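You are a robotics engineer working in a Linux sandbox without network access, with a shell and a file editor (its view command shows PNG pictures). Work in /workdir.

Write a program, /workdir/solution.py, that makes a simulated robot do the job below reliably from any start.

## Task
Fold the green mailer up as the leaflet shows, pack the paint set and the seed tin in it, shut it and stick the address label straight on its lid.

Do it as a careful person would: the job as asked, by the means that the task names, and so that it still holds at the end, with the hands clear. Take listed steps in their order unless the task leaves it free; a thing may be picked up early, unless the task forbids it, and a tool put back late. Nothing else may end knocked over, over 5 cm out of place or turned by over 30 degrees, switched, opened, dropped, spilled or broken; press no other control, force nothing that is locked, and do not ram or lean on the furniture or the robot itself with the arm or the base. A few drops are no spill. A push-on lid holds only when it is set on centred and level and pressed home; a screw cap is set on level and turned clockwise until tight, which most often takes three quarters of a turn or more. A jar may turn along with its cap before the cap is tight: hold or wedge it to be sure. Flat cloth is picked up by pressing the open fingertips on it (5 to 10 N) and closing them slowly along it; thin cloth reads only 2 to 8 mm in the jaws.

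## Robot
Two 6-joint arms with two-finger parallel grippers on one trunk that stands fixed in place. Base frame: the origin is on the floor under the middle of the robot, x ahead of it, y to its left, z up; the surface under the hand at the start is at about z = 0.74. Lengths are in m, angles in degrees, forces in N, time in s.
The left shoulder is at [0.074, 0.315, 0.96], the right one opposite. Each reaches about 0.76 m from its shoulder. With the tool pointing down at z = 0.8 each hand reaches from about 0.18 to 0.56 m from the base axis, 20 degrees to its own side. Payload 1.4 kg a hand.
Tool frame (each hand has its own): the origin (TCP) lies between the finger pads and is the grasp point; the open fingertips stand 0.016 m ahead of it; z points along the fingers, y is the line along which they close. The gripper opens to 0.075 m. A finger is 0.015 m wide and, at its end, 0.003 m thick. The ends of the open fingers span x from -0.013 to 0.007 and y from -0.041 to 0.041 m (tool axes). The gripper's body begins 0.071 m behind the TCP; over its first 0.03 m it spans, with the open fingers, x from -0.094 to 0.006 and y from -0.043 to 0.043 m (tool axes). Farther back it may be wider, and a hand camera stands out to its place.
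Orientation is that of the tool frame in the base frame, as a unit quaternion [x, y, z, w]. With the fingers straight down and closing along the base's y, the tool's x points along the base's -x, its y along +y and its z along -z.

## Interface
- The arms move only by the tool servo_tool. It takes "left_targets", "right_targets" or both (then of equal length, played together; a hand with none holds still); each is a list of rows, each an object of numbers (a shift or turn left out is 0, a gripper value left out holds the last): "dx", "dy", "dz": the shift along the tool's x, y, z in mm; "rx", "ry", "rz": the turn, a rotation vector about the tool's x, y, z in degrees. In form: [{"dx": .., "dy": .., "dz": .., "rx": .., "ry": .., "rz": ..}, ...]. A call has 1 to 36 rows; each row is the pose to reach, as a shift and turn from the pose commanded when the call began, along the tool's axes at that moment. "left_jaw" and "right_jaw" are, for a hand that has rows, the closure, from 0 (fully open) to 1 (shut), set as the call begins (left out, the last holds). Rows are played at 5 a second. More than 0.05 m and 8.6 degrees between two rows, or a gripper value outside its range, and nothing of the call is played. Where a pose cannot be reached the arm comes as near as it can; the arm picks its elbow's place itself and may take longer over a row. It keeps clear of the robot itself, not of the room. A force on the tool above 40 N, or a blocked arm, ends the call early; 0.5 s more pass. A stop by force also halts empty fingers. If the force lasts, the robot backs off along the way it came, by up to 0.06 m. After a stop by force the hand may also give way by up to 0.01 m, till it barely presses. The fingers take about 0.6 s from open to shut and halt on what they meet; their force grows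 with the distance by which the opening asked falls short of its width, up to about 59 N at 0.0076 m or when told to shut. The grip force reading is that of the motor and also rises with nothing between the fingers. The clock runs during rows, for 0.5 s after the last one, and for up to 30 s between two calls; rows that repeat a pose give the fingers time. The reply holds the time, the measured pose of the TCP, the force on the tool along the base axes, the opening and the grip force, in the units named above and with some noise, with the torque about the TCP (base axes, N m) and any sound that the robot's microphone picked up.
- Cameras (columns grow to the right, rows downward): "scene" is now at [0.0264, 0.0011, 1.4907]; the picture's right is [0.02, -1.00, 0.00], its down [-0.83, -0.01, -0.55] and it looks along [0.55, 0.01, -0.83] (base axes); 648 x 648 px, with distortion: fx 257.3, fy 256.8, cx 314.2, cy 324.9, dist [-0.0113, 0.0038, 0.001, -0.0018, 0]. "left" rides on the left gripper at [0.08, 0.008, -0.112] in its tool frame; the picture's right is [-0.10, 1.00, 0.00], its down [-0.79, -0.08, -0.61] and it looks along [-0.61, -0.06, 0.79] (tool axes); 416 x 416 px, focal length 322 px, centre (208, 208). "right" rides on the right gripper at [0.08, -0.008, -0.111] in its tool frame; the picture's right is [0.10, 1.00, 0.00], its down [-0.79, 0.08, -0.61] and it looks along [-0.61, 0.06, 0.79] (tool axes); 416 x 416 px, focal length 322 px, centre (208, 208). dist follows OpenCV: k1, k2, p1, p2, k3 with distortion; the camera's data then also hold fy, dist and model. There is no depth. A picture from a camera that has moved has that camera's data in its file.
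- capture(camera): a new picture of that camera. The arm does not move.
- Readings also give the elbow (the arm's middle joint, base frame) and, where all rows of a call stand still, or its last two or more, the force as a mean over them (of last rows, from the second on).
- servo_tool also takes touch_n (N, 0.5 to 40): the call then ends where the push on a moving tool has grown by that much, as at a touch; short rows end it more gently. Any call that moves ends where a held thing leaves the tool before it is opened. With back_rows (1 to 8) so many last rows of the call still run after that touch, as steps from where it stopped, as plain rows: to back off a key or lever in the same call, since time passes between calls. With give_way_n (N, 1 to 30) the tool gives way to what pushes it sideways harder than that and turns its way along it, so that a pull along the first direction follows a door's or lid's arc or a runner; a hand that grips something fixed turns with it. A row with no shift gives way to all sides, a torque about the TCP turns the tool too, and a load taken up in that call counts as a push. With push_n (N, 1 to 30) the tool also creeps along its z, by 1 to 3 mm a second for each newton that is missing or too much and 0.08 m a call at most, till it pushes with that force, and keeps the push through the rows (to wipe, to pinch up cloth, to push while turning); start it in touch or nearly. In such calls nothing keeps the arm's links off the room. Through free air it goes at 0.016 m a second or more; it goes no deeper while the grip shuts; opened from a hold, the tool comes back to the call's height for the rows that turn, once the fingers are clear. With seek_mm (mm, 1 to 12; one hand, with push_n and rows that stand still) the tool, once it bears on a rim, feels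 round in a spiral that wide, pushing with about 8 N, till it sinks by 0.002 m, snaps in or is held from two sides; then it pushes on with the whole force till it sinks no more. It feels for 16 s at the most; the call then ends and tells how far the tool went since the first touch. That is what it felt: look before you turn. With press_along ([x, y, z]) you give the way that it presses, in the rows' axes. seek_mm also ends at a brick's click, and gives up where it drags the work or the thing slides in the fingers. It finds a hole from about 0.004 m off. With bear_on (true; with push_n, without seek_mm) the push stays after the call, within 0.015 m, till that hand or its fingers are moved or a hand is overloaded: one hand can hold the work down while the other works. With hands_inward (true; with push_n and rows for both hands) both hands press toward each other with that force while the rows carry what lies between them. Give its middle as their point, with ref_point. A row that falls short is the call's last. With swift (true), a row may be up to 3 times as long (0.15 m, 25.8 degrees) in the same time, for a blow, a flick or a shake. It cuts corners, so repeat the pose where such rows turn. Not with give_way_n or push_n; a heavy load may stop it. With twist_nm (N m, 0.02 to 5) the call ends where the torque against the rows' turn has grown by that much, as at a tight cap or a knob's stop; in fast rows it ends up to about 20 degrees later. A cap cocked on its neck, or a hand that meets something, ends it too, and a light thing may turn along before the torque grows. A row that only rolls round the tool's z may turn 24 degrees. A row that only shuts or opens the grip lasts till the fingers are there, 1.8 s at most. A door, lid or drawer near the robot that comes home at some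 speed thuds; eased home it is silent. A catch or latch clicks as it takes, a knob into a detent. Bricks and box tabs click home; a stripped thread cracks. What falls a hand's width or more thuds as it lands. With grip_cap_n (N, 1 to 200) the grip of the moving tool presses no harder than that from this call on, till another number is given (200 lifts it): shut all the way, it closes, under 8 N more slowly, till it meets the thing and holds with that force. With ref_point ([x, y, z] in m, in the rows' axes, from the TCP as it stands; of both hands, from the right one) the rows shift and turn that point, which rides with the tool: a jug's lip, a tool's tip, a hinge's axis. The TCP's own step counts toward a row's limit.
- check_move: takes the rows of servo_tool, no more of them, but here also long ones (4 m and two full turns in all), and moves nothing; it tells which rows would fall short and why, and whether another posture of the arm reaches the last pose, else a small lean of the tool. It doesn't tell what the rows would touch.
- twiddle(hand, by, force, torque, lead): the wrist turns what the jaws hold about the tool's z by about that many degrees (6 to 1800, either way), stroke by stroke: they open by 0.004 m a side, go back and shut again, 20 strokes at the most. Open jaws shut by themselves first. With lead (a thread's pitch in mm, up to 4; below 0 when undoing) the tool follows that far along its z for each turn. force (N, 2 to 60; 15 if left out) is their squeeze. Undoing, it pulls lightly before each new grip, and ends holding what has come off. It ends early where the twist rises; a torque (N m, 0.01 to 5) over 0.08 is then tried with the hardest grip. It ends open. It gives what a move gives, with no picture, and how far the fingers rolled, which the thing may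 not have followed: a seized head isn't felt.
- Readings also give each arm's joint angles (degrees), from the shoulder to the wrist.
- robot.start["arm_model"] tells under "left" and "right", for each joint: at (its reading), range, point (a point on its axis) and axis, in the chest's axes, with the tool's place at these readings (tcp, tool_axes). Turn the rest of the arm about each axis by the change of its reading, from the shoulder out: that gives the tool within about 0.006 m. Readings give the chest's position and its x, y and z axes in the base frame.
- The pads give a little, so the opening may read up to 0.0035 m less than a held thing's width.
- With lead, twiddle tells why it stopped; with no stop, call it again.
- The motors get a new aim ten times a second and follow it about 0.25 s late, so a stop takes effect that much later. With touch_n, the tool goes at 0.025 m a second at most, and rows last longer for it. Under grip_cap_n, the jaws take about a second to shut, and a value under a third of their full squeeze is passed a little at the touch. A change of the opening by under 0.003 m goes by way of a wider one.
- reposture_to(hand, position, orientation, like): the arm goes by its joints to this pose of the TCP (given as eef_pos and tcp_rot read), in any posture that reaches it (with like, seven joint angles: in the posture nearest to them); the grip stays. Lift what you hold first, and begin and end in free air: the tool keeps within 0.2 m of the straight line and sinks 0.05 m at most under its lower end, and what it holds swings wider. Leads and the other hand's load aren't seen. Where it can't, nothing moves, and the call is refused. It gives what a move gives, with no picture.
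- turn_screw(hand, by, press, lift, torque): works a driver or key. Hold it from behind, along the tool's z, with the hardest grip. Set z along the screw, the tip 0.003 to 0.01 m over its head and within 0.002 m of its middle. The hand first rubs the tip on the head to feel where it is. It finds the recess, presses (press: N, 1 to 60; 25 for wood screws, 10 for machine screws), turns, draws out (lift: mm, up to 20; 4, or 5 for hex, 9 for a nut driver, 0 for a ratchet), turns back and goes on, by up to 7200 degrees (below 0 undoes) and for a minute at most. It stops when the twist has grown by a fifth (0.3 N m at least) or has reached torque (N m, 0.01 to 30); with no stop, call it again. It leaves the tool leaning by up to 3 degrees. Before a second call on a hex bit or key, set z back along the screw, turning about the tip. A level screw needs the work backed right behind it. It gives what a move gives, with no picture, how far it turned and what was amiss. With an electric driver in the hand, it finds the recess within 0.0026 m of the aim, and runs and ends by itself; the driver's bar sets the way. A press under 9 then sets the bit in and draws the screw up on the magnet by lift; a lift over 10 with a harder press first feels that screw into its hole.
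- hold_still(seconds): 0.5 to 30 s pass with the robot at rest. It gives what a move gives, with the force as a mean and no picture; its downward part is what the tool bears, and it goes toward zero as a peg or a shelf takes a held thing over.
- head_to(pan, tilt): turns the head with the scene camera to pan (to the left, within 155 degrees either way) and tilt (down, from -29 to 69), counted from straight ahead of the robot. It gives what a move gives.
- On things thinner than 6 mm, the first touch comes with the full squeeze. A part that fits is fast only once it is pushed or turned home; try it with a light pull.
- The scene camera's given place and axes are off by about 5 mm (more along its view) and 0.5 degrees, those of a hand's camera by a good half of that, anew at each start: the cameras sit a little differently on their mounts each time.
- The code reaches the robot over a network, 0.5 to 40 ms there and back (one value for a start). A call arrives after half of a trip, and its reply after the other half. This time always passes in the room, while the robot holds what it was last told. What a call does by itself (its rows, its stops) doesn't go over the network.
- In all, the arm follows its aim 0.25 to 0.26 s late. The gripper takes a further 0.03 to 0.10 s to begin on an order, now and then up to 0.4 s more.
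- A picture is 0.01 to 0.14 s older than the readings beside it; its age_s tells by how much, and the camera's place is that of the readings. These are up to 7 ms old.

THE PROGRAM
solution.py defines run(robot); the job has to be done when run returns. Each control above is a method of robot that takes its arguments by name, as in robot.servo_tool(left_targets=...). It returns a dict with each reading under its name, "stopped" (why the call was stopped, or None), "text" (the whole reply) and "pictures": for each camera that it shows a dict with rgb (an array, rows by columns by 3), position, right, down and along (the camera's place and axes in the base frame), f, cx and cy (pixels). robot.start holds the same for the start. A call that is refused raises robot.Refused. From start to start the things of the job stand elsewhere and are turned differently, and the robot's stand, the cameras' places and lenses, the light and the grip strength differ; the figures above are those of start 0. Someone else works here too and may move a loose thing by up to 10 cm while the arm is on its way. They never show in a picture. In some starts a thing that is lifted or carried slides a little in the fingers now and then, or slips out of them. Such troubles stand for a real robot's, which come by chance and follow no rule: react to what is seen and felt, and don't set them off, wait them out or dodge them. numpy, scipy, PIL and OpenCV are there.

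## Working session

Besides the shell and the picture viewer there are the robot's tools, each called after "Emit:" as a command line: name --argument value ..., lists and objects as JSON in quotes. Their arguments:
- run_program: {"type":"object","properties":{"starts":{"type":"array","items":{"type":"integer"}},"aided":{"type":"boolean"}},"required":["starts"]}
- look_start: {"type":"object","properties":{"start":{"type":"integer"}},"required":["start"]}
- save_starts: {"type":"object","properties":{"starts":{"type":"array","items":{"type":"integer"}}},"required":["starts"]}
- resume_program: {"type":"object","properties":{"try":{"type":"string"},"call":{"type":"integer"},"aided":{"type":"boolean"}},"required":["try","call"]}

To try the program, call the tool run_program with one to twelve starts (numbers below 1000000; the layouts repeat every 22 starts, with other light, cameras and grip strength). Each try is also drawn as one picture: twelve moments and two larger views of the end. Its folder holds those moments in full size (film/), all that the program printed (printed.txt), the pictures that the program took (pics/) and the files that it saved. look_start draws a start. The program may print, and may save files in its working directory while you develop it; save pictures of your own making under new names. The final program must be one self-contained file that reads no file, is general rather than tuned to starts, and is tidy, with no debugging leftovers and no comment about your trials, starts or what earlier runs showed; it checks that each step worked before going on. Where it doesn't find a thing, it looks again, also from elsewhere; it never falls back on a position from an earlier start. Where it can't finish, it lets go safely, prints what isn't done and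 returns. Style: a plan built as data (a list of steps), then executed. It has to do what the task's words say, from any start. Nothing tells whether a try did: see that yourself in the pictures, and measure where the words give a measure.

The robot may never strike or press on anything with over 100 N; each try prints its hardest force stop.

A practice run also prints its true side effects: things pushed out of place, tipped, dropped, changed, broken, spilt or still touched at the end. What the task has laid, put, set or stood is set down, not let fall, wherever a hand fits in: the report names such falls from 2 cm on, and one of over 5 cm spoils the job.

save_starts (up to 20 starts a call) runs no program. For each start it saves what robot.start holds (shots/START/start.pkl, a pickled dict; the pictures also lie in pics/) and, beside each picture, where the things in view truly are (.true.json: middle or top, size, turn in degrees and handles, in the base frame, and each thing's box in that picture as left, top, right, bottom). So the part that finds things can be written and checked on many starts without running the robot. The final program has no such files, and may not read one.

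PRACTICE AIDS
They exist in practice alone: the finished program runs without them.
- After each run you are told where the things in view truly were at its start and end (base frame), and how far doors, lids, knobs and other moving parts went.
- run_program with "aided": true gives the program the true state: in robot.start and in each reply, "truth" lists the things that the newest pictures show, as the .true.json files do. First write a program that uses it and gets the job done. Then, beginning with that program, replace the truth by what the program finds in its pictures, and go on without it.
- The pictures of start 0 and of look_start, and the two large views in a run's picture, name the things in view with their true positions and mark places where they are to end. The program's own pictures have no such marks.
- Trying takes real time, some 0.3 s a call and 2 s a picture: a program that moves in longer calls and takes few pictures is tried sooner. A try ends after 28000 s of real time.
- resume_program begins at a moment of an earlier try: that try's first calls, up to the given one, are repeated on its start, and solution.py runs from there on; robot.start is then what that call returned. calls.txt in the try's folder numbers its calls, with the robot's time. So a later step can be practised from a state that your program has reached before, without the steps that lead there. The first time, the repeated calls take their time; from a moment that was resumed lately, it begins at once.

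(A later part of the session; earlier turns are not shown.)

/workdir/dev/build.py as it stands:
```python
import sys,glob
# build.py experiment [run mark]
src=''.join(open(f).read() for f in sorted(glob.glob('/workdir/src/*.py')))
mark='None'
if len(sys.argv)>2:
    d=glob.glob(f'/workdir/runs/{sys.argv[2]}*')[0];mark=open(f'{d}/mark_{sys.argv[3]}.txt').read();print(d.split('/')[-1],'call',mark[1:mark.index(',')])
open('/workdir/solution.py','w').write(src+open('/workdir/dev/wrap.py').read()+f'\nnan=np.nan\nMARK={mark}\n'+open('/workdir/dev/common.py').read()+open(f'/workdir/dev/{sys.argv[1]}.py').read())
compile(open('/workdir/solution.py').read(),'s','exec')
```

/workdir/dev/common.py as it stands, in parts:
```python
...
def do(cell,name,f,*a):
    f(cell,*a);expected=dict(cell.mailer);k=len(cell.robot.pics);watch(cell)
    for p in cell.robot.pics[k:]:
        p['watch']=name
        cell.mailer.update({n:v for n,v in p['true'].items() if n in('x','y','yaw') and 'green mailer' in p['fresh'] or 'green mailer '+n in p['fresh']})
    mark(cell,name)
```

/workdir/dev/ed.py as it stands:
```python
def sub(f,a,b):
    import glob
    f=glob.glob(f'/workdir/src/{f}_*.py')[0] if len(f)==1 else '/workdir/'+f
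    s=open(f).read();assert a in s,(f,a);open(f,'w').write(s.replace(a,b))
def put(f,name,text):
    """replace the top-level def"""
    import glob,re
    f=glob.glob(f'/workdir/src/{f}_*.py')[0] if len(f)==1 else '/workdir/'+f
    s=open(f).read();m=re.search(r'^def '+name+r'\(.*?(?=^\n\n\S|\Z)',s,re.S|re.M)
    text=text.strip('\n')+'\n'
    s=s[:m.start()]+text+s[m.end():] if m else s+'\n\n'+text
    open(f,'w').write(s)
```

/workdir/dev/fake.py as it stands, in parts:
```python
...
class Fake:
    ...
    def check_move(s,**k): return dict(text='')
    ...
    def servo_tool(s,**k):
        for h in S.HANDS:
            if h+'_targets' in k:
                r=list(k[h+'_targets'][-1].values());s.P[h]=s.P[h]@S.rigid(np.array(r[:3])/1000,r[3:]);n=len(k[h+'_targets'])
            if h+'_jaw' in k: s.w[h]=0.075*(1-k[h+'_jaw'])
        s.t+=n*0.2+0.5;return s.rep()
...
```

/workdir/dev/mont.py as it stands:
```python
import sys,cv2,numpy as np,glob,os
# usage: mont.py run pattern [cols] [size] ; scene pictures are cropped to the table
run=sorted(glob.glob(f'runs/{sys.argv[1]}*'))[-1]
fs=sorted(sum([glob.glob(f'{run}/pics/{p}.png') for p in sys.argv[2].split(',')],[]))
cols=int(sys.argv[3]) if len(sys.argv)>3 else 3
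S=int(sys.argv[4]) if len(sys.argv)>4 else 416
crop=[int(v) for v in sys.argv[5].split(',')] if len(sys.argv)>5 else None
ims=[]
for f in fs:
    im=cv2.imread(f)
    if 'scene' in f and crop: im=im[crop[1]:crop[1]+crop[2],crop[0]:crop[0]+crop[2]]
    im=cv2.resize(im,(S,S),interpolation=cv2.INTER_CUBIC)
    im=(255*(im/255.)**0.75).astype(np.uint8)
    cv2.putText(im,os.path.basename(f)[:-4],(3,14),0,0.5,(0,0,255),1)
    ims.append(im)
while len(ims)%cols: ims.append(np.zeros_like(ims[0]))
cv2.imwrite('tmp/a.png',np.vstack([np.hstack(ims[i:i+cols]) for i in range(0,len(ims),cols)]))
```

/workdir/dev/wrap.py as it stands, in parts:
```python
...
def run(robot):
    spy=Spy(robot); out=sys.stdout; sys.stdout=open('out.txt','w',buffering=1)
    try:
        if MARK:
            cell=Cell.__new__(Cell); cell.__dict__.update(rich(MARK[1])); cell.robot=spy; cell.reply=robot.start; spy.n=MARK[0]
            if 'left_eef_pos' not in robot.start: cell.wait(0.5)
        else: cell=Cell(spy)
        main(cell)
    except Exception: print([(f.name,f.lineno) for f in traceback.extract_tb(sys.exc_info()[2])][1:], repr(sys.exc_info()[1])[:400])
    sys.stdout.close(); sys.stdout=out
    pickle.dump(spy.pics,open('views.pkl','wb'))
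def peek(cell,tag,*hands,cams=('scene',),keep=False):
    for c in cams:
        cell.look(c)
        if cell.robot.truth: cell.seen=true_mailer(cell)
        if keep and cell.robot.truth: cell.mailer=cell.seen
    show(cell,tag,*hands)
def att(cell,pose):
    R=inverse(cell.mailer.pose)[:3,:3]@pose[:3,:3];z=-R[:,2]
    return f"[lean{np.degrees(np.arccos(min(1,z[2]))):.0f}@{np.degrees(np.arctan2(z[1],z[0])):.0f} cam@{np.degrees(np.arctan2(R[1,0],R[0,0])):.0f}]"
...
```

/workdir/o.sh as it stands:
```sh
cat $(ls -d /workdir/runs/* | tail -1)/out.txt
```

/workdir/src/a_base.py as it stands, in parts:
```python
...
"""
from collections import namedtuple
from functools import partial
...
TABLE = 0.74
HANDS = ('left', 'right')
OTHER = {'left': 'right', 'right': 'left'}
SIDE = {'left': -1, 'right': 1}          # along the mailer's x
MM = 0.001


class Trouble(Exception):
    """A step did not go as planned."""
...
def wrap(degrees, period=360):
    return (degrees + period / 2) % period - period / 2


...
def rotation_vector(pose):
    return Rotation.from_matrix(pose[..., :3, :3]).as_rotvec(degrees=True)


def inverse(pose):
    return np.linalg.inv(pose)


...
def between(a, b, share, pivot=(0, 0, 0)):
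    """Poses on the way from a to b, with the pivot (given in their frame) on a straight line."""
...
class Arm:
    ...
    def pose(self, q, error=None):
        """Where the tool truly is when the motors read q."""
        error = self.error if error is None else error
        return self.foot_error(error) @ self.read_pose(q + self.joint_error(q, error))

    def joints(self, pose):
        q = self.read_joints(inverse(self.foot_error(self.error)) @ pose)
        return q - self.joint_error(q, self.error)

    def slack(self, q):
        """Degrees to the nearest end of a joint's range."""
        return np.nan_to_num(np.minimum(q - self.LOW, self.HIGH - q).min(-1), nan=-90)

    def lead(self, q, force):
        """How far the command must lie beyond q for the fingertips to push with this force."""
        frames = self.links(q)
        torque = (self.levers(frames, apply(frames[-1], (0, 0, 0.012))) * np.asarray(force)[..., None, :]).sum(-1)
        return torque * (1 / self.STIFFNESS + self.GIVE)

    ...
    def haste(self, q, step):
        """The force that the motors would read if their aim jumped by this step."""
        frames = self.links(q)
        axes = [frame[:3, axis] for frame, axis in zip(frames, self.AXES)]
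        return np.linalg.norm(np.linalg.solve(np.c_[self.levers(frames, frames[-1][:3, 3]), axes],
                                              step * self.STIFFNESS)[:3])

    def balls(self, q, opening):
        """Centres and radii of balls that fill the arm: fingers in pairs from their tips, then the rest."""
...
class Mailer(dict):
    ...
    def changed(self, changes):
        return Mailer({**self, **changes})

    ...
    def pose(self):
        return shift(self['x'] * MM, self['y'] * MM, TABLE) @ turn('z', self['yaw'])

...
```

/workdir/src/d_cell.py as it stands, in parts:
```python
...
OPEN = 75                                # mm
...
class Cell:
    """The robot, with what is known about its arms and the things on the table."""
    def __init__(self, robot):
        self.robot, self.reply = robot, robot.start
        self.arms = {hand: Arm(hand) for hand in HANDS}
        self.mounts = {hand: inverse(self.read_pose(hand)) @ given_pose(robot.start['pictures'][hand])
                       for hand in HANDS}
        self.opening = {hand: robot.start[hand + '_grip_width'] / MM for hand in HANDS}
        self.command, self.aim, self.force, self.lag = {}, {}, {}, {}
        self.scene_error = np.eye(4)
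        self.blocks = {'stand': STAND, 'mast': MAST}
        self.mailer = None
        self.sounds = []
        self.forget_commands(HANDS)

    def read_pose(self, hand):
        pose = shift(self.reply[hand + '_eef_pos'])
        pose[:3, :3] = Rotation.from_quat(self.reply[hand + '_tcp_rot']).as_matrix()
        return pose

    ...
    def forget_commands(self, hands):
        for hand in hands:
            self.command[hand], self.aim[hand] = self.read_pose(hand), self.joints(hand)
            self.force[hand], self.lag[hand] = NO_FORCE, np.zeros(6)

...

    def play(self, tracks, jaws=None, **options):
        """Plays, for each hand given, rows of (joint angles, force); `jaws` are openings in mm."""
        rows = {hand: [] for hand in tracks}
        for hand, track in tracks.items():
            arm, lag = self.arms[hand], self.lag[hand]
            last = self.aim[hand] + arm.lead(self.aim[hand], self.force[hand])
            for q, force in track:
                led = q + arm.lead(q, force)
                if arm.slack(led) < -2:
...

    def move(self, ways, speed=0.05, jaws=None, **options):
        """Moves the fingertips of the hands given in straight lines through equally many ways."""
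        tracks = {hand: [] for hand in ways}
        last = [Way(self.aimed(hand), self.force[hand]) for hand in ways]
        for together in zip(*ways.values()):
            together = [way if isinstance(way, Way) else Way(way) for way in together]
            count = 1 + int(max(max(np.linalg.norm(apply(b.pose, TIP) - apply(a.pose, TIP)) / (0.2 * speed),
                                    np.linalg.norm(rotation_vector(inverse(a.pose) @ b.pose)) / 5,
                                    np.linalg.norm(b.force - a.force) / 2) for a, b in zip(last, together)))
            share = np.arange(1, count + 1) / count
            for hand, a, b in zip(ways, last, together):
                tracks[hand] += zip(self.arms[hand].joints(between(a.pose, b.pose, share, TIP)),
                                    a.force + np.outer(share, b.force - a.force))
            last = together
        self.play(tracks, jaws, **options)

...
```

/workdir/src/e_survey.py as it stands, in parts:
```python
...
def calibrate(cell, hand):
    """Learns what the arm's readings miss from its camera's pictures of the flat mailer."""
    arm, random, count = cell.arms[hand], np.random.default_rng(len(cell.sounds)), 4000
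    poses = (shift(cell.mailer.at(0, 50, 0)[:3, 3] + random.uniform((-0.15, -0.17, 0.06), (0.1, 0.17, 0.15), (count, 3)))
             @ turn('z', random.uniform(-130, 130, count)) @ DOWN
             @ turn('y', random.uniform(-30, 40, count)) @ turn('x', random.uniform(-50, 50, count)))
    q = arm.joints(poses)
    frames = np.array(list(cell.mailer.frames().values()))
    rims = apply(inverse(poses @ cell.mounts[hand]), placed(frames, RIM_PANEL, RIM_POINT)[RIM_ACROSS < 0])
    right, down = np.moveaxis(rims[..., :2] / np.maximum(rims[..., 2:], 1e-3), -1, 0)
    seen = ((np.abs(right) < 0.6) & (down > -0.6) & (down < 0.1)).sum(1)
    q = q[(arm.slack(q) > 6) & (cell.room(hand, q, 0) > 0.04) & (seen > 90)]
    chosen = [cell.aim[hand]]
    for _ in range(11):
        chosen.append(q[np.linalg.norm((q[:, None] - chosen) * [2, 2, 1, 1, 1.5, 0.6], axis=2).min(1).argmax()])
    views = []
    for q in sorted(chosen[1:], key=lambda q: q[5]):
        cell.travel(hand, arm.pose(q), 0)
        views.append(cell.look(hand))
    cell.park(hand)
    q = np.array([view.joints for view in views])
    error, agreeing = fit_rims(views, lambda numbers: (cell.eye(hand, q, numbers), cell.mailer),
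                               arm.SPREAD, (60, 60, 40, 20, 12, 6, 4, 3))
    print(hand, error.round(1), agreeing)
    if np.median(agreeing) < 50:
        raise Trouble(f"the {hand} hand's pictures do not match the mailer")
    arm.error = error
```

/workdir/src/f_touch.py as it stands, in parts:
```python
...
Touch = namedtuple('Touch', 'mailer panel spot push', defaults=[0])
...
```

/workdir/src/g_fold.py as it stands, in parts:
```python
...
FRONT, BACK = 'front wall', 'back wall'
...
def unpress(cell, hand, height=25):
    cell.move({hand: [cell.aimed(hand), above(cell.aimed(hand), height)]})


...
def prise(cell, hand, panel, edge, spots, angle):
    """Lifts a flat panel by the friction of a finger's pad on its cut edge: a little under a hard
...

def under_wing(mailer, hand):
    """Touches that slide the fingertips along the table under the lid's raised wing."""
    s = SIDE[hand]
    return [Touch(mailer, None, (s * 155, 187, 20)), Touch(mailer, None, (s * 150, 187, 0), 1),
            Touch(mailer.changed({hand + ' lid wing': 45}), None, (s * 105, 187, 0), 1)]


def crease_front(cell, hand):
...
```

```bash
cd /workdir && cat dev/f4.py dev/f5.py | cut -c1-260; ls runs/034_start16/film
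```

```text
def main(cell):
    drag(cell,cell.mailer.changed(dict(x=420,yaw=-90)));peek(cell,'dragged',keep=True)
    m=cell.mailer;W='left lid wing';FW='front wall';BW='back wall'
    a=m.changed({W:45,'rear':6,FW:6,BW:3,'lid':1})
    up=arc(a,{'rear':72,FW:72,BW:8,'lid':4},'lid',(-62,187,0),1)
    down=arc(up[-1].mailer,{'rear':12,FW:12,BW:0,'lid':0},'lid',(-62,187,0),0)
    entry=[Touch(m,None,(-155,187,20)),Touch(m,None,(-150,187,0),1),Touch(m.changed({W:45}),None,(-105,187,0),1)]
    back=arc(m.changed({W:45,BW:22,'lid':2,FW:37}),{BW:100,'lid':5},'lid',(-62,187,0),(1.5,1.1))
    back+=arc(back[-1].mailer,{BW:54,'lid':0},'lid',(-62,187,0),(1.1,0),(-62,187,15))
    back+=[Touch(back[-1].mailer,'lid',(-150,187,15))]
    touches=entry+up+down
    ways,hold=told(cell,'rear',plan_pair(cell,'left',touches,[(0,-73),(-30,-73),(30,-73)],12))
    press(cell,'right',hold);cell.travel('left',ways[0].pose,0)
    go(cell,'left',ways[1:],5)
    ways,hold=told(cell,'back',plan_pair(cell,'left',back,[(20,0),(50,0),(20,-20),(50,-20)],12))
    unpress(cell,'right',40);cell.mailer=down[-1].mailer.changed({FW:37});peek(cell,'free')
    press(cell,'right',hold,40);peek(cell,'held')
    go(cell,'left',ways,8);peek(cell,'end',keep=True)
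    mark(cell,'backed')
    m=cell.mailer
    t=[Touch(m,None,(-40,-125,22))]+arc(m,{FW:70},FW,(-40,-110,0),(0,3),(-40,-105,0))[:-1]+arc(m.changed({FW:70}),{FW:158},FW,(-40,-105,0),3)
    n=len(t);t+=arc(t[-1].mailer,{FW:90},FW,(-40,-105,0),(3,0),(-40,-105,8))+[Touch(m.changed({FW:90}),FW,(-40,-140,15))]
    ways,hold=told(cell,'front',plan_pair(cell,'left',t,[(50,30),(30,30),(70,30)],12))
    unpress(cell,'right');press(cell,'right',hold);cell.travel('left',ways[0].pose,0)
    go(cell,'left',ways[1:n],3,['left']);settle(cell,'left',6);peek(cell,'settled',*HANDS,cams=['left'])
    go(cell,'left',ways[n:],3,['left']);peek(cell,'end',cams=['left'],keep=True)
    unpress(cell,'right');cell.park();peek(cell,'end',keep=True)
    mark(cell,'fronted')
W='left lid wing';FW='front wall';BW='back wall'
def stroke(cell,tag,hand,t,n,spots,N=12,cams=None,wait=0,most=6,every=4):
    cams=cams or [hand]
    ways,hold=told(cell,tag,plan_pair(cell,hand,t,spots,N))
    press(cell,OTHER[hand],hold);cell.travel(hand,ways[0].pose,0)
    go(cell,hand,ways[1:n],every,cams);settle(cell,hand,most);peek(cell,'settled',*HANDS,cams=cams)
    if wait: cell.wait(wait);peek(cell,'waited',hand,cams=cams)
    go(cell,hand,ways[n:],9,cams);peek(cell,'end',cams=cams,keep=True)
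    unpress(cell,OTHER[hand])
def main(cell):
    unpress(cell,'right');cell.mailer[BW]=45
    m=cell.mailer;x=-25
    t=[Touch(m,None,(x,-128,12))]+arc(m,{FW:70},FW,(x,-110,0),(0,3),(x,-105,0))[:-1]+arc(m.changed({FW:70}),{FW:158},FW,(x,-105,0),3)
    n=len(t);t+=arc(t[-1].mailer,{FW:90},FW,(x,-105,0),(3,0),(x,-105,8))+[Touch(m.changed({FW:90}),FW,(x,-140,15))]
    stroke(cell,'front','left',t,n,[(20,35),(30,35)],14)
    mark(cell,'fronted')
    m=cell.mailer
    t=[Touch(m,'lid',(-150,187,15)),Touch(m,'lid',(-62,187,15))]+arc(m,{BW:100,'lid':5},'lid',(-62,187,0),(0,1.1))[:-1]+arc(m.changed({BW:100,'lid':5}),{BW:145},'lid',(-62,187,0),1.1,(-20,160,0))
    n=len(t);t+=arc(t[-1].mailer,{BW:80,'lid':0},'lid',(-20,160,0),(1,0),(-62,187,10))+[Touch(m.changed({BW:80}),'lid',(-150,187,15))]
    stroke(cell,'back','left',t,n,[(185,0),(170,0)],14,cams=['left','scene'])
    cell.park();peek(cell,'end',keep=True)
    mark(cell,'walls')
00_108s.png
01_127s.png
02_139s.png
03_146s.png
04_164s.png
05_183s.png
06_200s.png
07_217s.png
08_244s.png
09_258s.png
10_285s.png
11_312s.png
```

View /workdir/runs/034_start16/film.png

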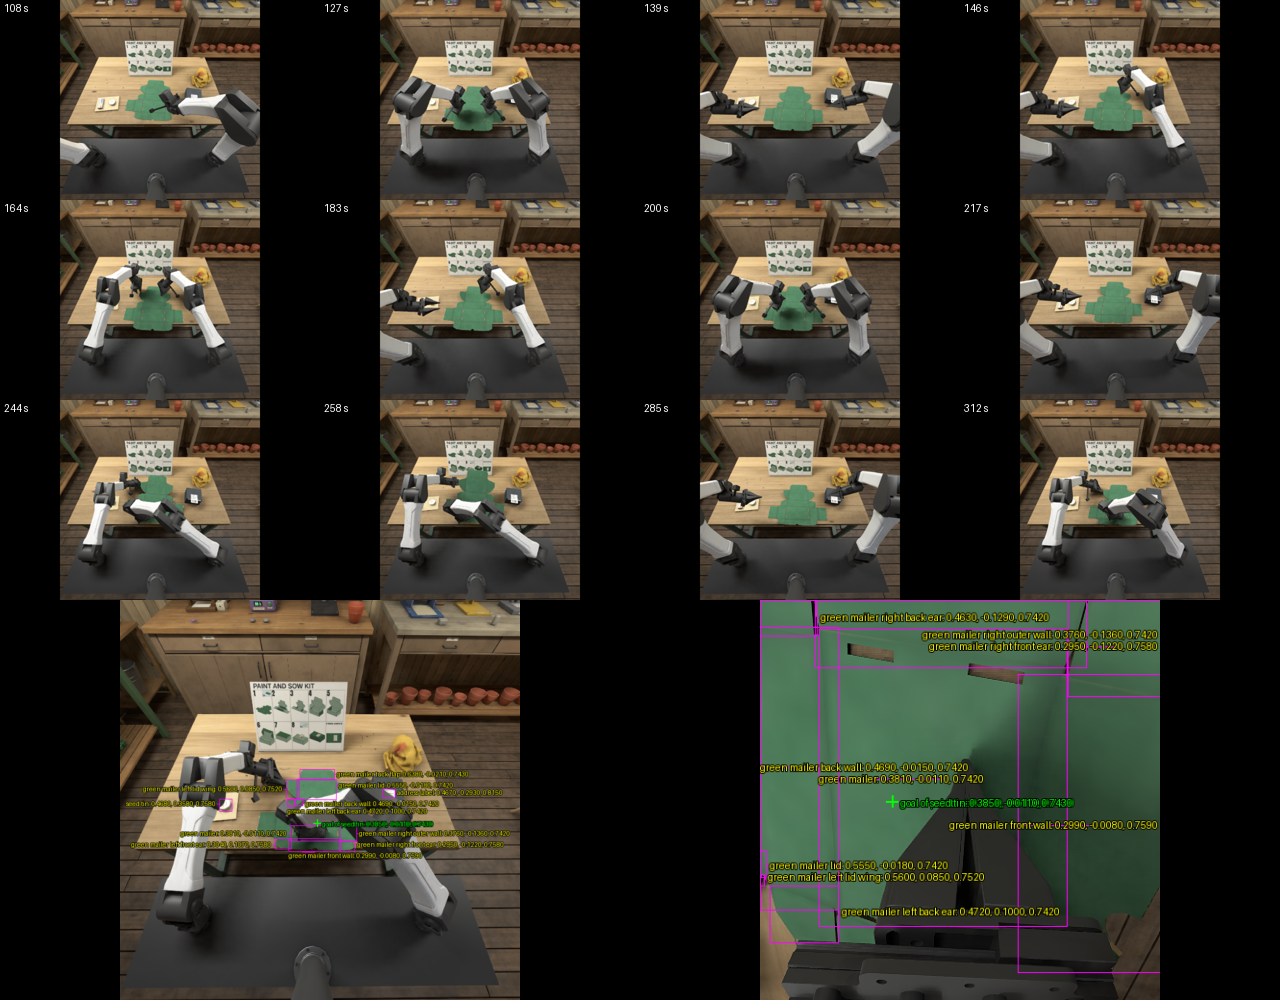

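```bash
cd /workdir && cat > dev/f8.py <<'E'
_play=Cell.play
def play_(s,tracks,*a,**k):
    if 'left' in tracks and len(tracks['left'])>25 and sys._getframe(1).f_code.co_name=='move':
        for i,(q,f) in enumerate(tracks['left'][:14]):
            try:_play(s,{'left':[(q,f)]})
            except Trouble: print(s.reply['text'][:900]);raise
            c,r=s.arms['left'].balls(s.joints('left'),0);g=(c[:,2]-TABLE-r)/MM
            peek(s,f"{s.reply['left_force']} low{g[8:].min():.0f}#{8+g[8:].argmin()} {att(s,s.pose('left'))}",'left',cams=['left'] if i in (3,5,6,7,8,9) else [])
        raise Trouble('x')
    _play(s,tracks,*a,**k)
Cell.play=play_
def main(cell):
    do(cell,'back1',raise_back,'left')
E
python3 dev/build.py f8 034 rear
```

```text
034_start16 call 190
```

Emit:
resume_program --try "034_start16" --call 190 --aided true

```text
start 16: the program ran to its end; ended at 321 s after 42 calls; force stops 0; side effects: kit box is still touched; kit box lid is still touched; kit box left dust is still touched; picture: runs/035_start16/film.png
truly, at the start (base frame, m): green mailer middle [0.44, 0.021, 0.741], turned -94.0 degrees; paint set middle [0.459, 0.448, 0.758], turned 6.0 degrees; green mailer inside top [0.444, 0.021, 0.743], turned -94.0 degrees; seed tin middle [0.468, 0.358, 0.758], turned 6.0 degrees; address label middle [0.467, -0.293, 0.815], turned -100.0 degrees; green mailer left front ear middle [0.36, 0.141, 0.741], turned to -0.0 degrees (shut 90.0, open 0.0); green mailer left wall top middle [0.45, 0.181, 0.741], turned to 0.0 degrees (shut 90.0, open 0.0); green mailer left inner wall middle [0.452, 0.215, 0.741], turned to 0.0 degrees (shut 90.0, open 0.0); green mailer left outer wall middle [0.447, 0.146, 0.741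], turned to -0.0 degrees (shut 90.0, open 0.0); green mailer front wall middle [0.352, 0.026, 0.741], turned to 0.0 degrees (shut 90.0, open 0.0); green mailer left back ear middle [0.533, 0.13, 0.741], turned to 0.0 degrees (shut 90.0, open 0.0); label feeder middle [0.511, -0.301, 0.777], turned -100.0 degrees; gift board middle [0.464, 0.4, 0.744], turned 6.0 degrees; green mailer back wall middle [0.528, 0.016, 0.741], turned to -0.0 degrees (shut 90.0, open 0.0); green mailer right inner wall middle [0.428, -0.173, 0.741], turned to 0.0 degrees (shut 90.0, open 0.0); green mailer right front ear middle [0.346, -0.088, 0.741], turned to -0.0 degrees (shut 90.0, open 0.0)
truly, at the end (base frame, m): green mailer middle [0.384, -0.014, 0.741], turned -96.0 degrees; green mailer inside top [0.388, -0.015, 0.743], turned -96.0 degrees; address label middle [0.467, -0.293, 0.815], turned -100.0 degrees; green mailer left lid wing middle [0.564, 0.067, 0.774], turned to 37.9 degrees (shut 90.0, open 0.0); green mailer front wall middle [0.302, -0.006, 0.759], turned to 33.1 degrees (shut 90.0, open 0.0); green mailer right front ear middle [0.291, -0.12, 0.758], turned to 0.1 degrees (shut 90.0, open 0.0); green mailer right outer wall middle [0.371, -0.139, 0.741], turned to 0.0 degrees (shut 90.0, open 0.0); green mailer left back ear middle [0.482, 0.091, 0.745], turned to 0.0 degrees (shut 90.0, open 0.0); green mailer lid middle [0.556, -0.033, 0.759], turned to 3.4 degrees (shut 90.0, open 0.0); green mailer tuck flap middle [0.637, -0.041, 0.775], turned to 0.1 degrees (shut 90.0, open 0.0); green mailer back wall middle [0.471, -0.024, 0.745], turned to 7.2 degrees (shut 90.0, open 0.0); green mailer right back ear middle [0.458, -0.138, 0.745], turned to 0.1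 degrees (shut 90.0, open 0.0); green mailer left front ear middle [0.315, 0.108, 0.758], turned to 0.0 degrees (shut 90.0, open 0.0); green mailer left outer wall middle [0.397, 0.11, 0.742], turned to 0.0 degrees (shut 90.0, open 0.0); green mailer left wall top middle [0.401, 0.144, 0.742], turned to 0.3 degrees (shut 90.0, open 0.0); green mailer right lid wing middle [0.545, -0.137, 0.76], turned to 0.1 degrees (shut 90.0, open 0.0)
truly, parts that move: green mailer left front ear turns from 90 (shut) to 0 (open) degrees: -0 at the start, -0 to 0.1 on the way, 0 at the end; green mailer left wall top turns from 90 (shut) to 0 (open) degrees: 0 at the start, 0 to 0.4 on the way, 0.3 at the end; green mailer left inner wall turns from 90 (shut) to 0 (open) degrees: 0 at the start, 0 to 0 on the way, -0 at the end; green mailer left outer wall turns from 90 (shut) to 0 (open) degrees: -0 at the start, -0 to 0.9 on the way, 0 at the end; green mailer front wall turns from 90 (shut) to 0 (open) degrees: 0 at the start, 0 to 67.7 on the way, 33.1 at the end; green mailer left back ear turns from 90 (shut) to 0 (open) degrees: 0 at the start, 0 to 0.1 on the way, 0 at the end; green mailer back wall turns from 90 (shut) to 0 (open) degrees: -0 at the start, -0 to 7.2 on the way, 7.2 at the end; green mailer right inner wall turns from 90 (shut) to 0 (open) degrees: 0 at the start, 0 to 0 on the way, -0 at the end
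```

```bash
cd /workdir && sh o.sh; python3 dev/mont.py 035 '*left' 3 400
```

```text
   way3 1.4 [lean70@-169 cam@-83] J5:19 Lw#14:1 ap123 sag11
raise_back strain 1.86 hold [lean20@-120 cam@-2] [ 40. -25.] push [lean50@-165 cam@-85] [lean70@180 cam@-79] [lean60@167 cam@-78] [lean60@-167 cam@-60]
311 #200 [-7.5,0.0,2.6] low42#17 [lean50@-165 cam@-85] l[-153,187,16] e[0,0,-1] F[-0.2,-0.3,0.0] w0 M(373,-6,-92) F=33 Lw=27
312 #202 [-4.4,0.0,1.5] low31#17 [lean49@-166 cam@-85] l[-154,184,5] e[-2,-3,-6] F[0.3,0.5,-0.1] w0 M(373,-6,-92) F=33 Lw=27
313 #204 [-1.6,0.9,1.1] low29#17 [lean49@-165 cam@-85] l[-152,185,3] e[-2,-2,-1] F[0.6,0.5,-0.9] w0 M(373,-6,-92) F=33 Lw=27
313 #207 [-4.2,2.2,3.3] low26#17 [lean51@-165 cam@-84] l[-147,188,3] e[-6,1,-1] F[1.8,1.1,-1.1] w0 M(373,-6,-92) F=33 Lw=27
314 #209 [0.5,1.2,1.8] low23#17 [lean53@-165 cam@-84] l[-135,189,3] e[-3,2,-1] F[0.4,-0.6,-0.7] w0 M(373,-6,-92) F=33 Lw=27
315 #212 [-10.1,2.6,4.0] low19#17 [lean55@-165 cam@-83] l[-129,189,2] e[-6,2,-2] F[1.3,-0.1,-1.0] w0 M(373,-6,-92) F=33 Lw=27
316 #215 [0.1,1.2,2.0] low16#17 [lean57@-166 cam@-83] l[-119,189,3] e[-5,2,-1] F[1.1,0.0,-0.6] w0 M(373,-6,-92) F=33 Lw=27
316 #218 [7.5,3.2,-1.3] low12#17 [lean60@-166 cam@-83] l[-110,191,3] e[-5,4,-1] F[1.0,-0.6,-1.1] w0 M(373,-6,-92) F=33 Lw=27
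317 #221 [-3.8,0.9,1.2] low9#17 [lean61@-167 cam@-83] l[-99,189,3] e[-4,2,-3] F[1.1,0.3,-0.1] w0 M(373,-6,-92) F=33 Lw=32
318 #224 [-0.6,0.8,-1.4] low4#17 [lean64@-168 cam@-83] l[-89,188,3] e[-2,0,-4] F[0.2,-0.7,0.1] w0 M(373,-6,-92) F=33 Lw=39
318 #226 [-5.5,4.2,3.2] low4#17 [lean66@-168 cam@-82] l[-82,189,6] e[-5,1,-3] F[1.1,-0.6,0.4] w0 M(373,-6,-93) F=33 Lw=41
319 #228 [-3.6,1.9,1.5] low3#17 [lean68@-168 cam@-82] l[-74,191,9] e[-6,2,-2] F[1.9,-0.2,1.1] w0 M(374,-7,-94) F=33 B=3 Lw=41
320 #230 [-4.7,2.4,2.2] low3#17 [lean70@-168 cam@-82] l[-64,194,13] e[-6,5,1] F[1.4,-1.4,0.6] w0 M(376,-9,-96) F=33 B=5 lid=3 Lw=39
321 #232 [-3.6,0.6,-0.1] low5#17 [lean72@-168 cam@-81] l[-64,192,19] e[-6,4,-1] F[1.4,-1.4,1.3] w0 M(376,-9,-96) F=33 B=7 lid=3 Lw=38
[('main', 1193), ('do', 1176), ('raise_back', 1022), ('stroke', 957), ('move', 654), ('play_', 1189)] Trouble('x')
```

View /workdir/tmp/a.png

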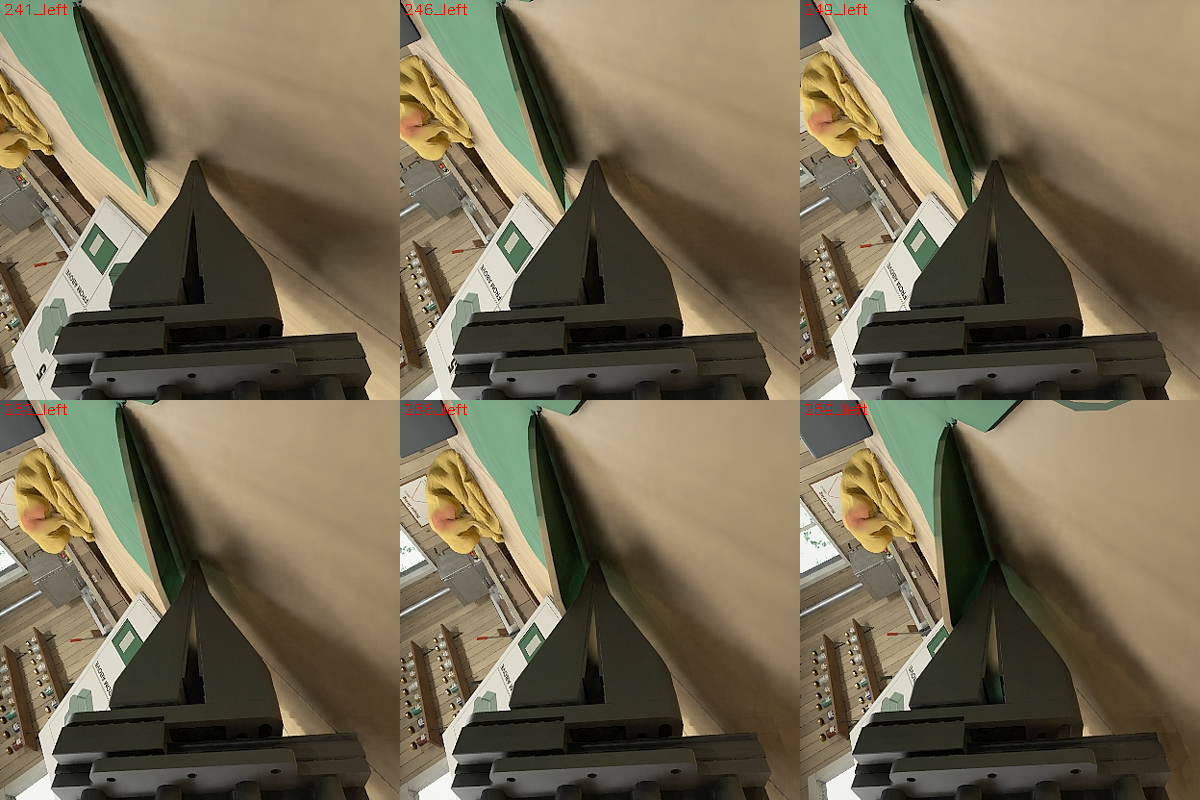

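```bash
cd /workdir && python3 - <<'E'
import sys;sys.path.insert(0,'dev')
from ed import *
s=open('src/d_cell.py').read()
a=s.index('    def play(');b=s.index('    def move(')
s=s[:a]+'''    def commands(self, tracks, slowness):
        """Rows that the servo takes, as (number in the tracks, {hand: (pose, lag)})."""
        rows, last = [], {hand: (self.command[hand], self.lag[hand]) for hand in tracks}
        led = {hand: self.aim[hand] + self.arms[hand].lead(self.aim[hand], self.force[hand]) for hand in tracks}
        for number, together in enumerate(zip(*tracks.values())):
            count, now = 0, {}
            for hand, (q, force) in zip(tracks, together):
                arm = self.arms[hand]
                step = q + arm.lead(q, force) - led[hand]
                led[hand], lag = led[hand] + step, np.clip(last[hand][1] + step / 0.15, -1, 1)
                if arm.slack(led[hand]) < -2:
                    raise Trouble(f'the {hand} hand cannot reach')
                now[hand] = arm.read_pose(led[hand] + lag * arm.FRICTION), lag
                change = inverse(last[hand][0]) @ now[hand][0]
                count = max(count, np.linalg.norm(change[:3, 3]) / 0.048,
                            np.linalg.norm(rotation_vector(change)) / 8.2, arm.haste(q, step) / 50)
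            for share in np.linspace(0, 1, (int(count) + 1) * slowness + 1)[1:]:
                rows.append((number, {hand: (between(last[hand][0], pose, [share])[0], lag)
                                      for hand, (pose, lag) in now.items()}))
            last = now
        return rows

    def play(self, tracks, jaws=None, slowness=1, **options):
        """Plays, for each hand given, a track of (joint angles, force); `jaws` are openings in mm.
        After a jolt that stops the robot and then is gone, the rest is played more slowly."""
        rows = self.commands(tracks, slowness)
        still = {hand: [(self.aim[hand], self.force[hand])] for hand in HANDS if hand not in tracks}
        closures = {hand + '_jaw': float(np.clip(1 - opening / OPEN, 0, 1)) for hand, opening in (jaws or {}).items()}
        while rows:
            steps = {hand: inverse(self.command[hand]) @ [row[hand][0] for _, row in rows[:36]] for hand in tracks}
            count = min(np.cumprod(np.linalg.norm(rotation_vector(s), axis=1) < 120).sum() for s in steps.values())
            targets = {hand + '_targets': [dict(zip(('dx', 'dy', 'dz', 'rx', 'ry', 'rz'), map(float, row)))
                                           for row in np.c_[s[:, :3, 3] / MM, rotation_vector(s)][:count]]
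                       for hand, s in steps.items()}
            verdict = self.robot.check_move(**targets)['text']
            if 'fall short' in verdict:
                raise Trouble(verdict)
            self.reply = self.robot.servo_tool(**targets, **closures, **options)
            self.opening.update(jaws or {})
            self.clicks += 'click' in self.reply['text']
            stopped = self.reply['stopped']
            if stopped:
                self.forget_commands(HANDS)
                jolt = re.search(r'row (\\d+) \\((\\w+) hand\\): the force', stopped)
                if not jolt or slowness > 2 or np.linalg.norm(self.reply[jolt[2] + '_force']) > 25:
                    raise Trouble(stopped)
                print('JOLT', jolt[0], [f.name for f in traceback.extract_stack()][-5:-1])
                first = rows[np.clip(int(jolt[1]) - 2, 0, count - 1)][0]
                self.play(still, slowness=3)
                return self.play({hand: track[first:] for hand, track in tracks.items()}, jaws, slowness + 1, **options)
            if 'out of reach' in self.reply['text']:
                self.forget_commands(tracks)
                raise Trouble('a move fell short')
            for hand, (pose, lag) in rows[count - 1][1].items():
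                self.command[hand], self.lag[hand] = pose, lag
                self.aim[hand], self.force[hand] = tracks[hand][rows[count - 1][0]]
            rows = rows[count:]

'''+s[b:]
s=s.replace('self.sounds = []','self.clicks = 0')
open('src/d_cell.py','w').write(s)
sub('a','from collections','import re\nfrom collections')
sub('e','np.random.default_rng(len(cell.sounds))','RANDOM')
sub('a','MM = 0.001\n','MM = 0.001\nRANDOM = np.random.default_rng(0)\n')
sub('dev/wrap.py','cell.robot=spy; cell.reply','cell.__dict__.setdefault("clicks",0); cell.robot=spy; cell.reply')
put('g','under_wing','''
def under_wing(mailer, hand):
    """Touches that bring the fingertips under the lid's raised wing."""
    s = SIDE[hand]
    return [Touch(mailer, None, (s * 155, 187, 15)), Touch(mailer, None, (s * 150, 187, 4)),
            Touch(mailer.changed({hand + ' lid wing': 50}), None, (s * 100, 187, 3))]
''')
E
cat > dev/f8.py <<'E'
QUIET=['a']
def main(cell):
    do(cell,'out2',drag,dict(x=405,y=20,yaw=-90))
    do(cell,'back1',raise_back,'left')
    do(cell,'front',stand_front,'left')
    do(cell,'back2',stand_back,'left')
    for h in HANDS:
        for w in (BACK,FRONT): do(cell,h[0]+w[0],fold_ear,h,w)
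E
python3 dev/build.py f8 034 rear;  python3 dev/fake.py | tail -4
```

```text
034_start16 call 190
fold_ear strain 0.22 hold [lean20@150 cam@-178] [-45.  -0.] push [lean40@-18 cam@-158] [lean40@18 cam@-166] [lean30@23 cam@-166]
300 #378 in r[54,-51,29] e[-1,-7,0] F[0.3,-0.1,0.1] w0 
316 #391 == rf 
 cpu 84
```

Emit:
resume_program --try "034_start16" --call 190 --aided true

```text
start 16: the program ran to its end; ended at 712 s after 199 calls; force stops 0; side effects: none; picture: runs/036_start16/film.png
truly, at the start (base frame, m): green mailer middle [0.44, 0.021, 0.741], turned -94.0 degrees; paint set middle [0.459, 0.448, 0.758], turned 6.0 degrees; green mailer inside top [0.444, 0.021, 0.743], turned -94.0 degrees; seed tin middle [0.468, 0.358, 0.758], turned 6.0 degrees; address label middle [0.467, -0.293, 0.815], turned -100.0 degrees; green mailer left front ear middle [0.36, 0.141, 0.741], turned to -0.0 degrees (shut 90.0, open 0.0); green mailer left wall top middle [0.45, 0.181, 0.741], turned to 0.0 degrees (shut 90.0, open 0.0); green mailer left inner wall middle [0.452, 0.215, 0.741], turned to 0.0 degrees (shut 90.0, open 0.0); green mailer left outer wall middle [0.447, 0.146, 0.741], turned to -0.0 degrees (shut 90.0, open 0.0); green mailer front wall middle [0.352, 0.026, 0.741], turned to 0.0 degrees (shut 90.0, open 0.0); green mailer left back ear middle [0.533, 0.13, 0.741], turned to 0.0 degrees (shut 90.0, open 0.0); label feeder middle [0.511, -0.301, 0.777], turned -100.0 degrees; gift board middle [0.464, 0.4, 0.744], turned 6.0 degrees; green mailer back wall middle [0.528, 0.016, 0.741], turned to -0.0 degrees (shut 90.0, open 0.0); green mailer right inner wall middle [0.428, -0.173, 0.741], turned to 0.0 degrees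 (shut 90.0, open 0.0); green mailer right front ear middle [0.346, -0.088, 0.741], turned to -0.0 degrees (shut 90.0, open 0.0)
truly, at the end (base frame, m): green mailer middle [0.42, 0.006, 0.742], turned -98.0 degrees; paint set middle [0.459, 0.448, 0.758], turned 6.0 degrees; green mailer inside top [0.424, 0.005, 0.743], turned -98.0 degrees; seed tin middle [0.468, 0.358, 0.758], turned 6.0 degrees; address label middle [0.467, -0.293, 0.815], turned -100.0 degrees; green mailer left front ear middle [0.376, 0.108, 0.78], turned to 76.8 degrees (shut 90.0, open 0.0); green mailer right front ear middle [0.349, -0.08, 0.78], turned to 78.6 degrees (shut 90.0, open 0.0); green mailer right inner wall middle [0.393, -0.187, 0.742], turned to 0.5 degrees (shut 90.0, open 0.0); green mailer right back ear middle [0.47, -0.104, 0.778], turned to 61.1 degrees (shut 90.0, open 0.0); green mailer right wall top middle [0.398, -0.153, 0.742], turned to -0.3 degrees (shut 90.0, open 0.0); green mailer right outer wall middle [0.402, -0.118, 0.742], turned to 0.0 degrees (shut 90.0, open 0.0); green mailer left inner wall middle [0.447, 0.198, 0.742], turned to -0.0 degrees (shut 90.0, open 0.0); green mailer left wall top middle [0.442, 0.164, 0.742], turned to 0.2 degrees (shut 90.0, open 0.0); green mailer right lid wing middle [0.551, -0.119, 0.817], turned to -1.5 degrees (shut 90.0, open 0.0); green mailer left outer wall middle [0.437, 0.129, 0.742], turned to 0.2 degrees (shut 90.0, open 0.0); green mailer left back ear middle [0.496, 0.092, 0.78], turned to 75.8 degrees (shut 90.0, open 0.0)
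truly, parts that move: green mailer left front ear turns from 90 (shut) to 0 (open) degrees: -0 at the start, -0 to 152.1 on the way, 76.8 at the end; green mailer left wall top turns from 90 (shut) to 0 (open) degrees: 0 at the start, 0 to 0.4 on the way, 0.2 at the end; green mailer left inner wall turns from 90 (shut) to 0 (open) degrees: 0 at the start, 0 to 0 on the way, -0 at the end; green mailer left outer wall turns from 90 (shut) to 0 (open) degrees: -0 at the start, -0 to 0.3 on the way, 0.2 at the end; green mailer front wall turns from 90 (shut) to 0 (open) degrees: 0 at the start, 0 to 103.7 on the way, 49.1 at the end; green mailer left back ear turns from 90 (shut) to 0 (open) degrees: 0 at the start, -1.1 to 146.4 on the way, 75.8 at the end; green mailer back wall turns from 90 (shut) to 0 (open) degrees: -0 at the start, -0 to 137.8 on the way, 40.9 at the end; green mailer right inner wall turns from 90 (shut) to 0 (open) degrees: 0 at the start, 0 to 0.7 on the way, 0.5 at the end
```

```bash
cd /workdir && sh o.sh
```

```text
311 #209 == out2 M(400,15,-91) F=36 Lw=22
   way3 1.0 [lean70@-169 cam@-83] J5:18 table#17:3 ap119 sag11
raise_back strain 1.52 hold [lean20@-120 cam@-2] [ 40. -25.] push [lean50@-150 cam@-70] [lean70@180 cam@-79] [lean60@-180 cam@-82] [lean60@-167 cam@-60]
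352 #224 in l[-60,34,126] e[-2,2,-4] F[-0.1,-2.4,0.3] w0 M(405,9,-96) F=33 B=105 lid=6 Lw=27
376 #239 == back1 M(405,9,-96) F=36 B=45 Lw=22
stand_front strain 0.29 hold [lean20@30 cam@-17] [35. 30.] push [lean30@-135 cam@176] [lean40@-126 cam@-173]
405 #252 in l[-38,-46,17] e[-13,-22,-20] F[0.3,6.4,-3.6] w0 M(411,10,-99) F=104 B=44 Lw=22
427 #267 == front M(411,10,-99) F=77 B=45 Lw=22
   way2 1.0 [lean80@-169 cam@-72] J5:7 Lw#15:7 ap237 sag0
   way3 0.8 [lean70@-169 cam@-72] J5:15 Lw#15:5 ap229 sag1
stand_back strain 1.29 hold [lean20@-30 cam@-92] [175.  -0.] push [lean60@-154 cam@-34] [lean60@-180 cam@-82] [lean60@-180 cam@-90] [lean60@-167 cam@-68]
470 #280 in l[-11,-14,63] e[-1,-1,-2] F[-0.2,-2.6,-3.1] w0 M(411,10,-99) F=54 B=138 lid=12 Lw=27 Rbe=-3
492 #293 == back2 M(411,10,-99) F=77 B=74 Lw=26
fold_ear strain 0.28 hold [lean20@-120 cam@-88] [ 30. -20.] push [lean40@-180 cam@-66] [lean50@-180 cam@-70] [lean60@-141 cam@-48] [lean60@-154 cam@-62]
528 #304 in l[-56,48,32] e[-2,4,3] F[0.8,0.6,-0.7] w0 M(411,10,-99) F=53 B=52 Lbe=146 Lw=26
544 #315 == lb M(411,10,-99) F=77 B=74 Lbe=76 Lw=26
fold_ear strain 0.09 hold [lean20@-120 cam@-73] [45. -0.] push [lean50@-135 cam@-35] [lean60@-154 cam@-62] [lean60@-167 cam@-76]
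574 #324 in l[-53,-46,29] e[2,-4,0] F[-0.7,-1.3,-0.3] w0 M(411,10,-99) F=49 B=53 Lfe=152 Lbe=76 Lw=26
590 #335 == lf M(411,10,-99) F=77 B=74 Lfe=77 Lbe=76 Lw=26
fold_ear strain 0.67 hold [lean20@150 cam@-178] [-45.  -0.] push [lean50@-45 cam@-68] [lean50@-30 cam@-100] [lean50@-30 cam@-140] [lean40@-36 cam@-145]
639 #352 in r[56,41,27] e[1,-3,-2] F[-0.5,1.2,-0.6] w0 M(412,10,-98) F=49 B=27 Lfe=77 Lbe=76 Lw=26 Rbe=119
658 #365 == rb M(412,10,-98) F=77 B=74 Lfe=77 Lbe=76 Lw=26 Rbe=61
fold_ear strain 0.28 hold [lean20@150 cam@-178] [-45.   0.] push [lean40@-0 cam@-143] [lean50@-15 cam@-115]
692 #376 in r[56,-46,27] e[1,-4,-2] F[-0.2,-1.1,-1.0] w0 M(412,11,-98) F=49 B=41 Lfe=77 Lbe=76 Lw=26 Rfe=155 Rbe=61
712 #389 == rf M(412,11,-98) F=77 B=74 Lfe=77 Lbe=76 Lw=26 Rfe=79 Rbe=61
```

```bash
cd /workdir && cat > dev/f8.py <<'E'
def prise_side(cell, hand):
    s = SIDE[hand]
    way, reached = prise(cell, hand, hand + ' inner wall', (s * 225.6, 0), [(-s * 40, 0), (-s * 20, 0)], 55)
    cell.move({hand: [way(reached, 2), way(reached - 10, 0, 0, 20)]})
    unpress(cell, OTHER[hand])
    cell.mailer[hand + ' inner wall'] = 30
def main(cell):
    cell.mailer.update({FRONT:49,BACK:41})
    do(cell,'pl',prise_side,'left')
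    do(cell,'pr',prise_side,'right')
E
python3 dev/build.py f8 036 rf; python3 dev/mont.py 036 '*' 9 200 170,110,320
```

```text
036_start16 call 389
```

Emit:
resume_program --try "036_start16" --call 389 --aided true

```text
start 16: the program ran to its end; ended at 813 s after 120 calls; force stops 1, the hardest at 40 N; side effects: none; picture: runs/037_start16/film.png
truly, at the start (base frame, m): green mailer middle [0.44, 0.021, 0.741], turned -94.0 degrees; paint set middle [0.459, 0.448, 0.758], turned 6.0 degrees; green mailer inside top [0.444, 0.021, 0.743], turned -94.0 degrees; seed tin middle [0.468, 0.358, 0.758], turned 6.0 degrees; address label middle [0.467, -0.293, 0.815], turned -100.0 degrees; green mailer left front ear middle [0.36, 0.141, 0.741], turned to -0.0 degrees (shut 90.0, open 0.0); green mailer left wall top middle [0.45, 0.181, 0.741], turned to 0.0 degrees (shut 90.0, open 0.0); green mailer left inner wall middle [0.452, 0.215, 0.741], turned to 0.0 degrees (shut 90.0, open 0.0); green mailer left outer wall middle [0.447, 0.146, 0.741], turned to -0.0 degrees (shut 90.0, open 0.0); green mailer front wall middle [0.352, 0.026, 0.741], turned to 0.0 degrees (shut 90.0, open 0.0); green mailer left back ear middle [0.533, 0.13, 0.741], turned to 0.0 degrees (shut 90.0, open 0.0); label feeder middle [0.511, -0.301, 0.777], turned -100.0 degrees; gift board middle [0.464, 0.4, 0.744], turned 6.0 degrees; green mailer back wall middle [0.528, 0.016, 0.741], turned to -0.0 degrees (shut 90.0, open 0.0); green mailer right inner wall middle [0.428, -0.173, 0.741], turned to 0.0 degrees (shut 90.0, open 0.0); green mailer right front ear middle [0.346, -0.088, 0.741], turned to -0.0 degrees (shut 90.0, open 0.0)
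truly, at the end (base frame, m): green mailer middle [0.423, 0.005, 0.741], turned -98.0 degrees; paint set middle [0.459, 0.448, 0.758], turned 6.0 degrees; green mailer inside top [0.427, 0.004, 0.743], turned -98.0 degrees; seed tin middle [0.468, 0.358, 0.758], turned 6.0 degrees; address label middle [0.467, -0.293, 0.815], turned -100.0 degrees; green mailer left front ear middle [0.38, 0.108, 0.78], turned to 75.9 degrees (shut 90.0, open 0.0); green mailer right front ear middle [0.352, -0.081, 0.78], turned to 77.6 degrees (shut 90.0, open 0.0); green mailer right inner wall middle [0.395, -0.187, 0.742], turned to 0.3 degrees (shut 90.0, open 0.0); green mailer right wall top middle [0.4, -0.153, 0.742], turned to 0.1 degrees (shut 90.0, open 0.0); green mailer right back ear middle [0.471, -0.106, 0.778], turned to 60.0 degrees (shut 90.0, open 0.0); green mailer left wall top middle [0.446, 0.163, 0.742], turned to -0.4 degrees (shut 90.0, open 0.0); green mailer left inner wall middle [0.451, 0.197, 0.742], turned to -0.5 degrees (shut 90.0, open 0.0); green mailer right outer wall middle [0.405, -0.119, 0.741], turned to 0.0 degrees (shut 90.0, open 0.0); green mailer right lid wing middle [0.55, -0.12, 0.822], turned to -1.3 degrees (shut 90.0, open 0.0); green mailer left outer wall middle [0.441, 0.129, 0.742], turned to 0.8 degrees (shut 90.0, open 0.0); green mailer left back ear middle [0.498, 0.091, 0.78], turned to 74.9 degrees (shut 90.0, open 0.0)
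truly, parts that move: green mailer left front ear turns from 90 (shut) to 0 (open) degrees: -0 at the start, -0 to 152.1 on the way, 75.9 at the end; green mailer left wall top turns from 90 (shut) to 0 (open) degrees: 0 at the start, -0.9 to 14.3 on the way, -0.4 at the end; green mailer left inner wall turns from 90 (shut) to 0 (open) degrees: 0 at the start, -0.9 to 13.8 on the way, -0.5 at the end; green mailer left outer wall turns from 90 (shut) to 0 (open) degrees: -0 at the start, -0 to 7.6 on the way, 0.8 at the end; green mailer front wall turns from 90 (shut) to 0 (open) degrees: 0 at the start, 0 to 103.7 on the way, 49.1 at the end; green mailer left back ear turns from 90 (shut) to 0 (open) degrees: 0 at the start, -1.1 to 146.4 on the way, 74.9 at the end; green mailer back wall turns from 90 (shut) to 0 (open) degrees: -0 at the start, -0 to 137.8 on the way, 43.7 at the end; green mailer right inner wall turns from 90 (shut) to 0 (open) degrees: 0 at the start, 0 to 11.2 on the way, 0.3 at the end
```

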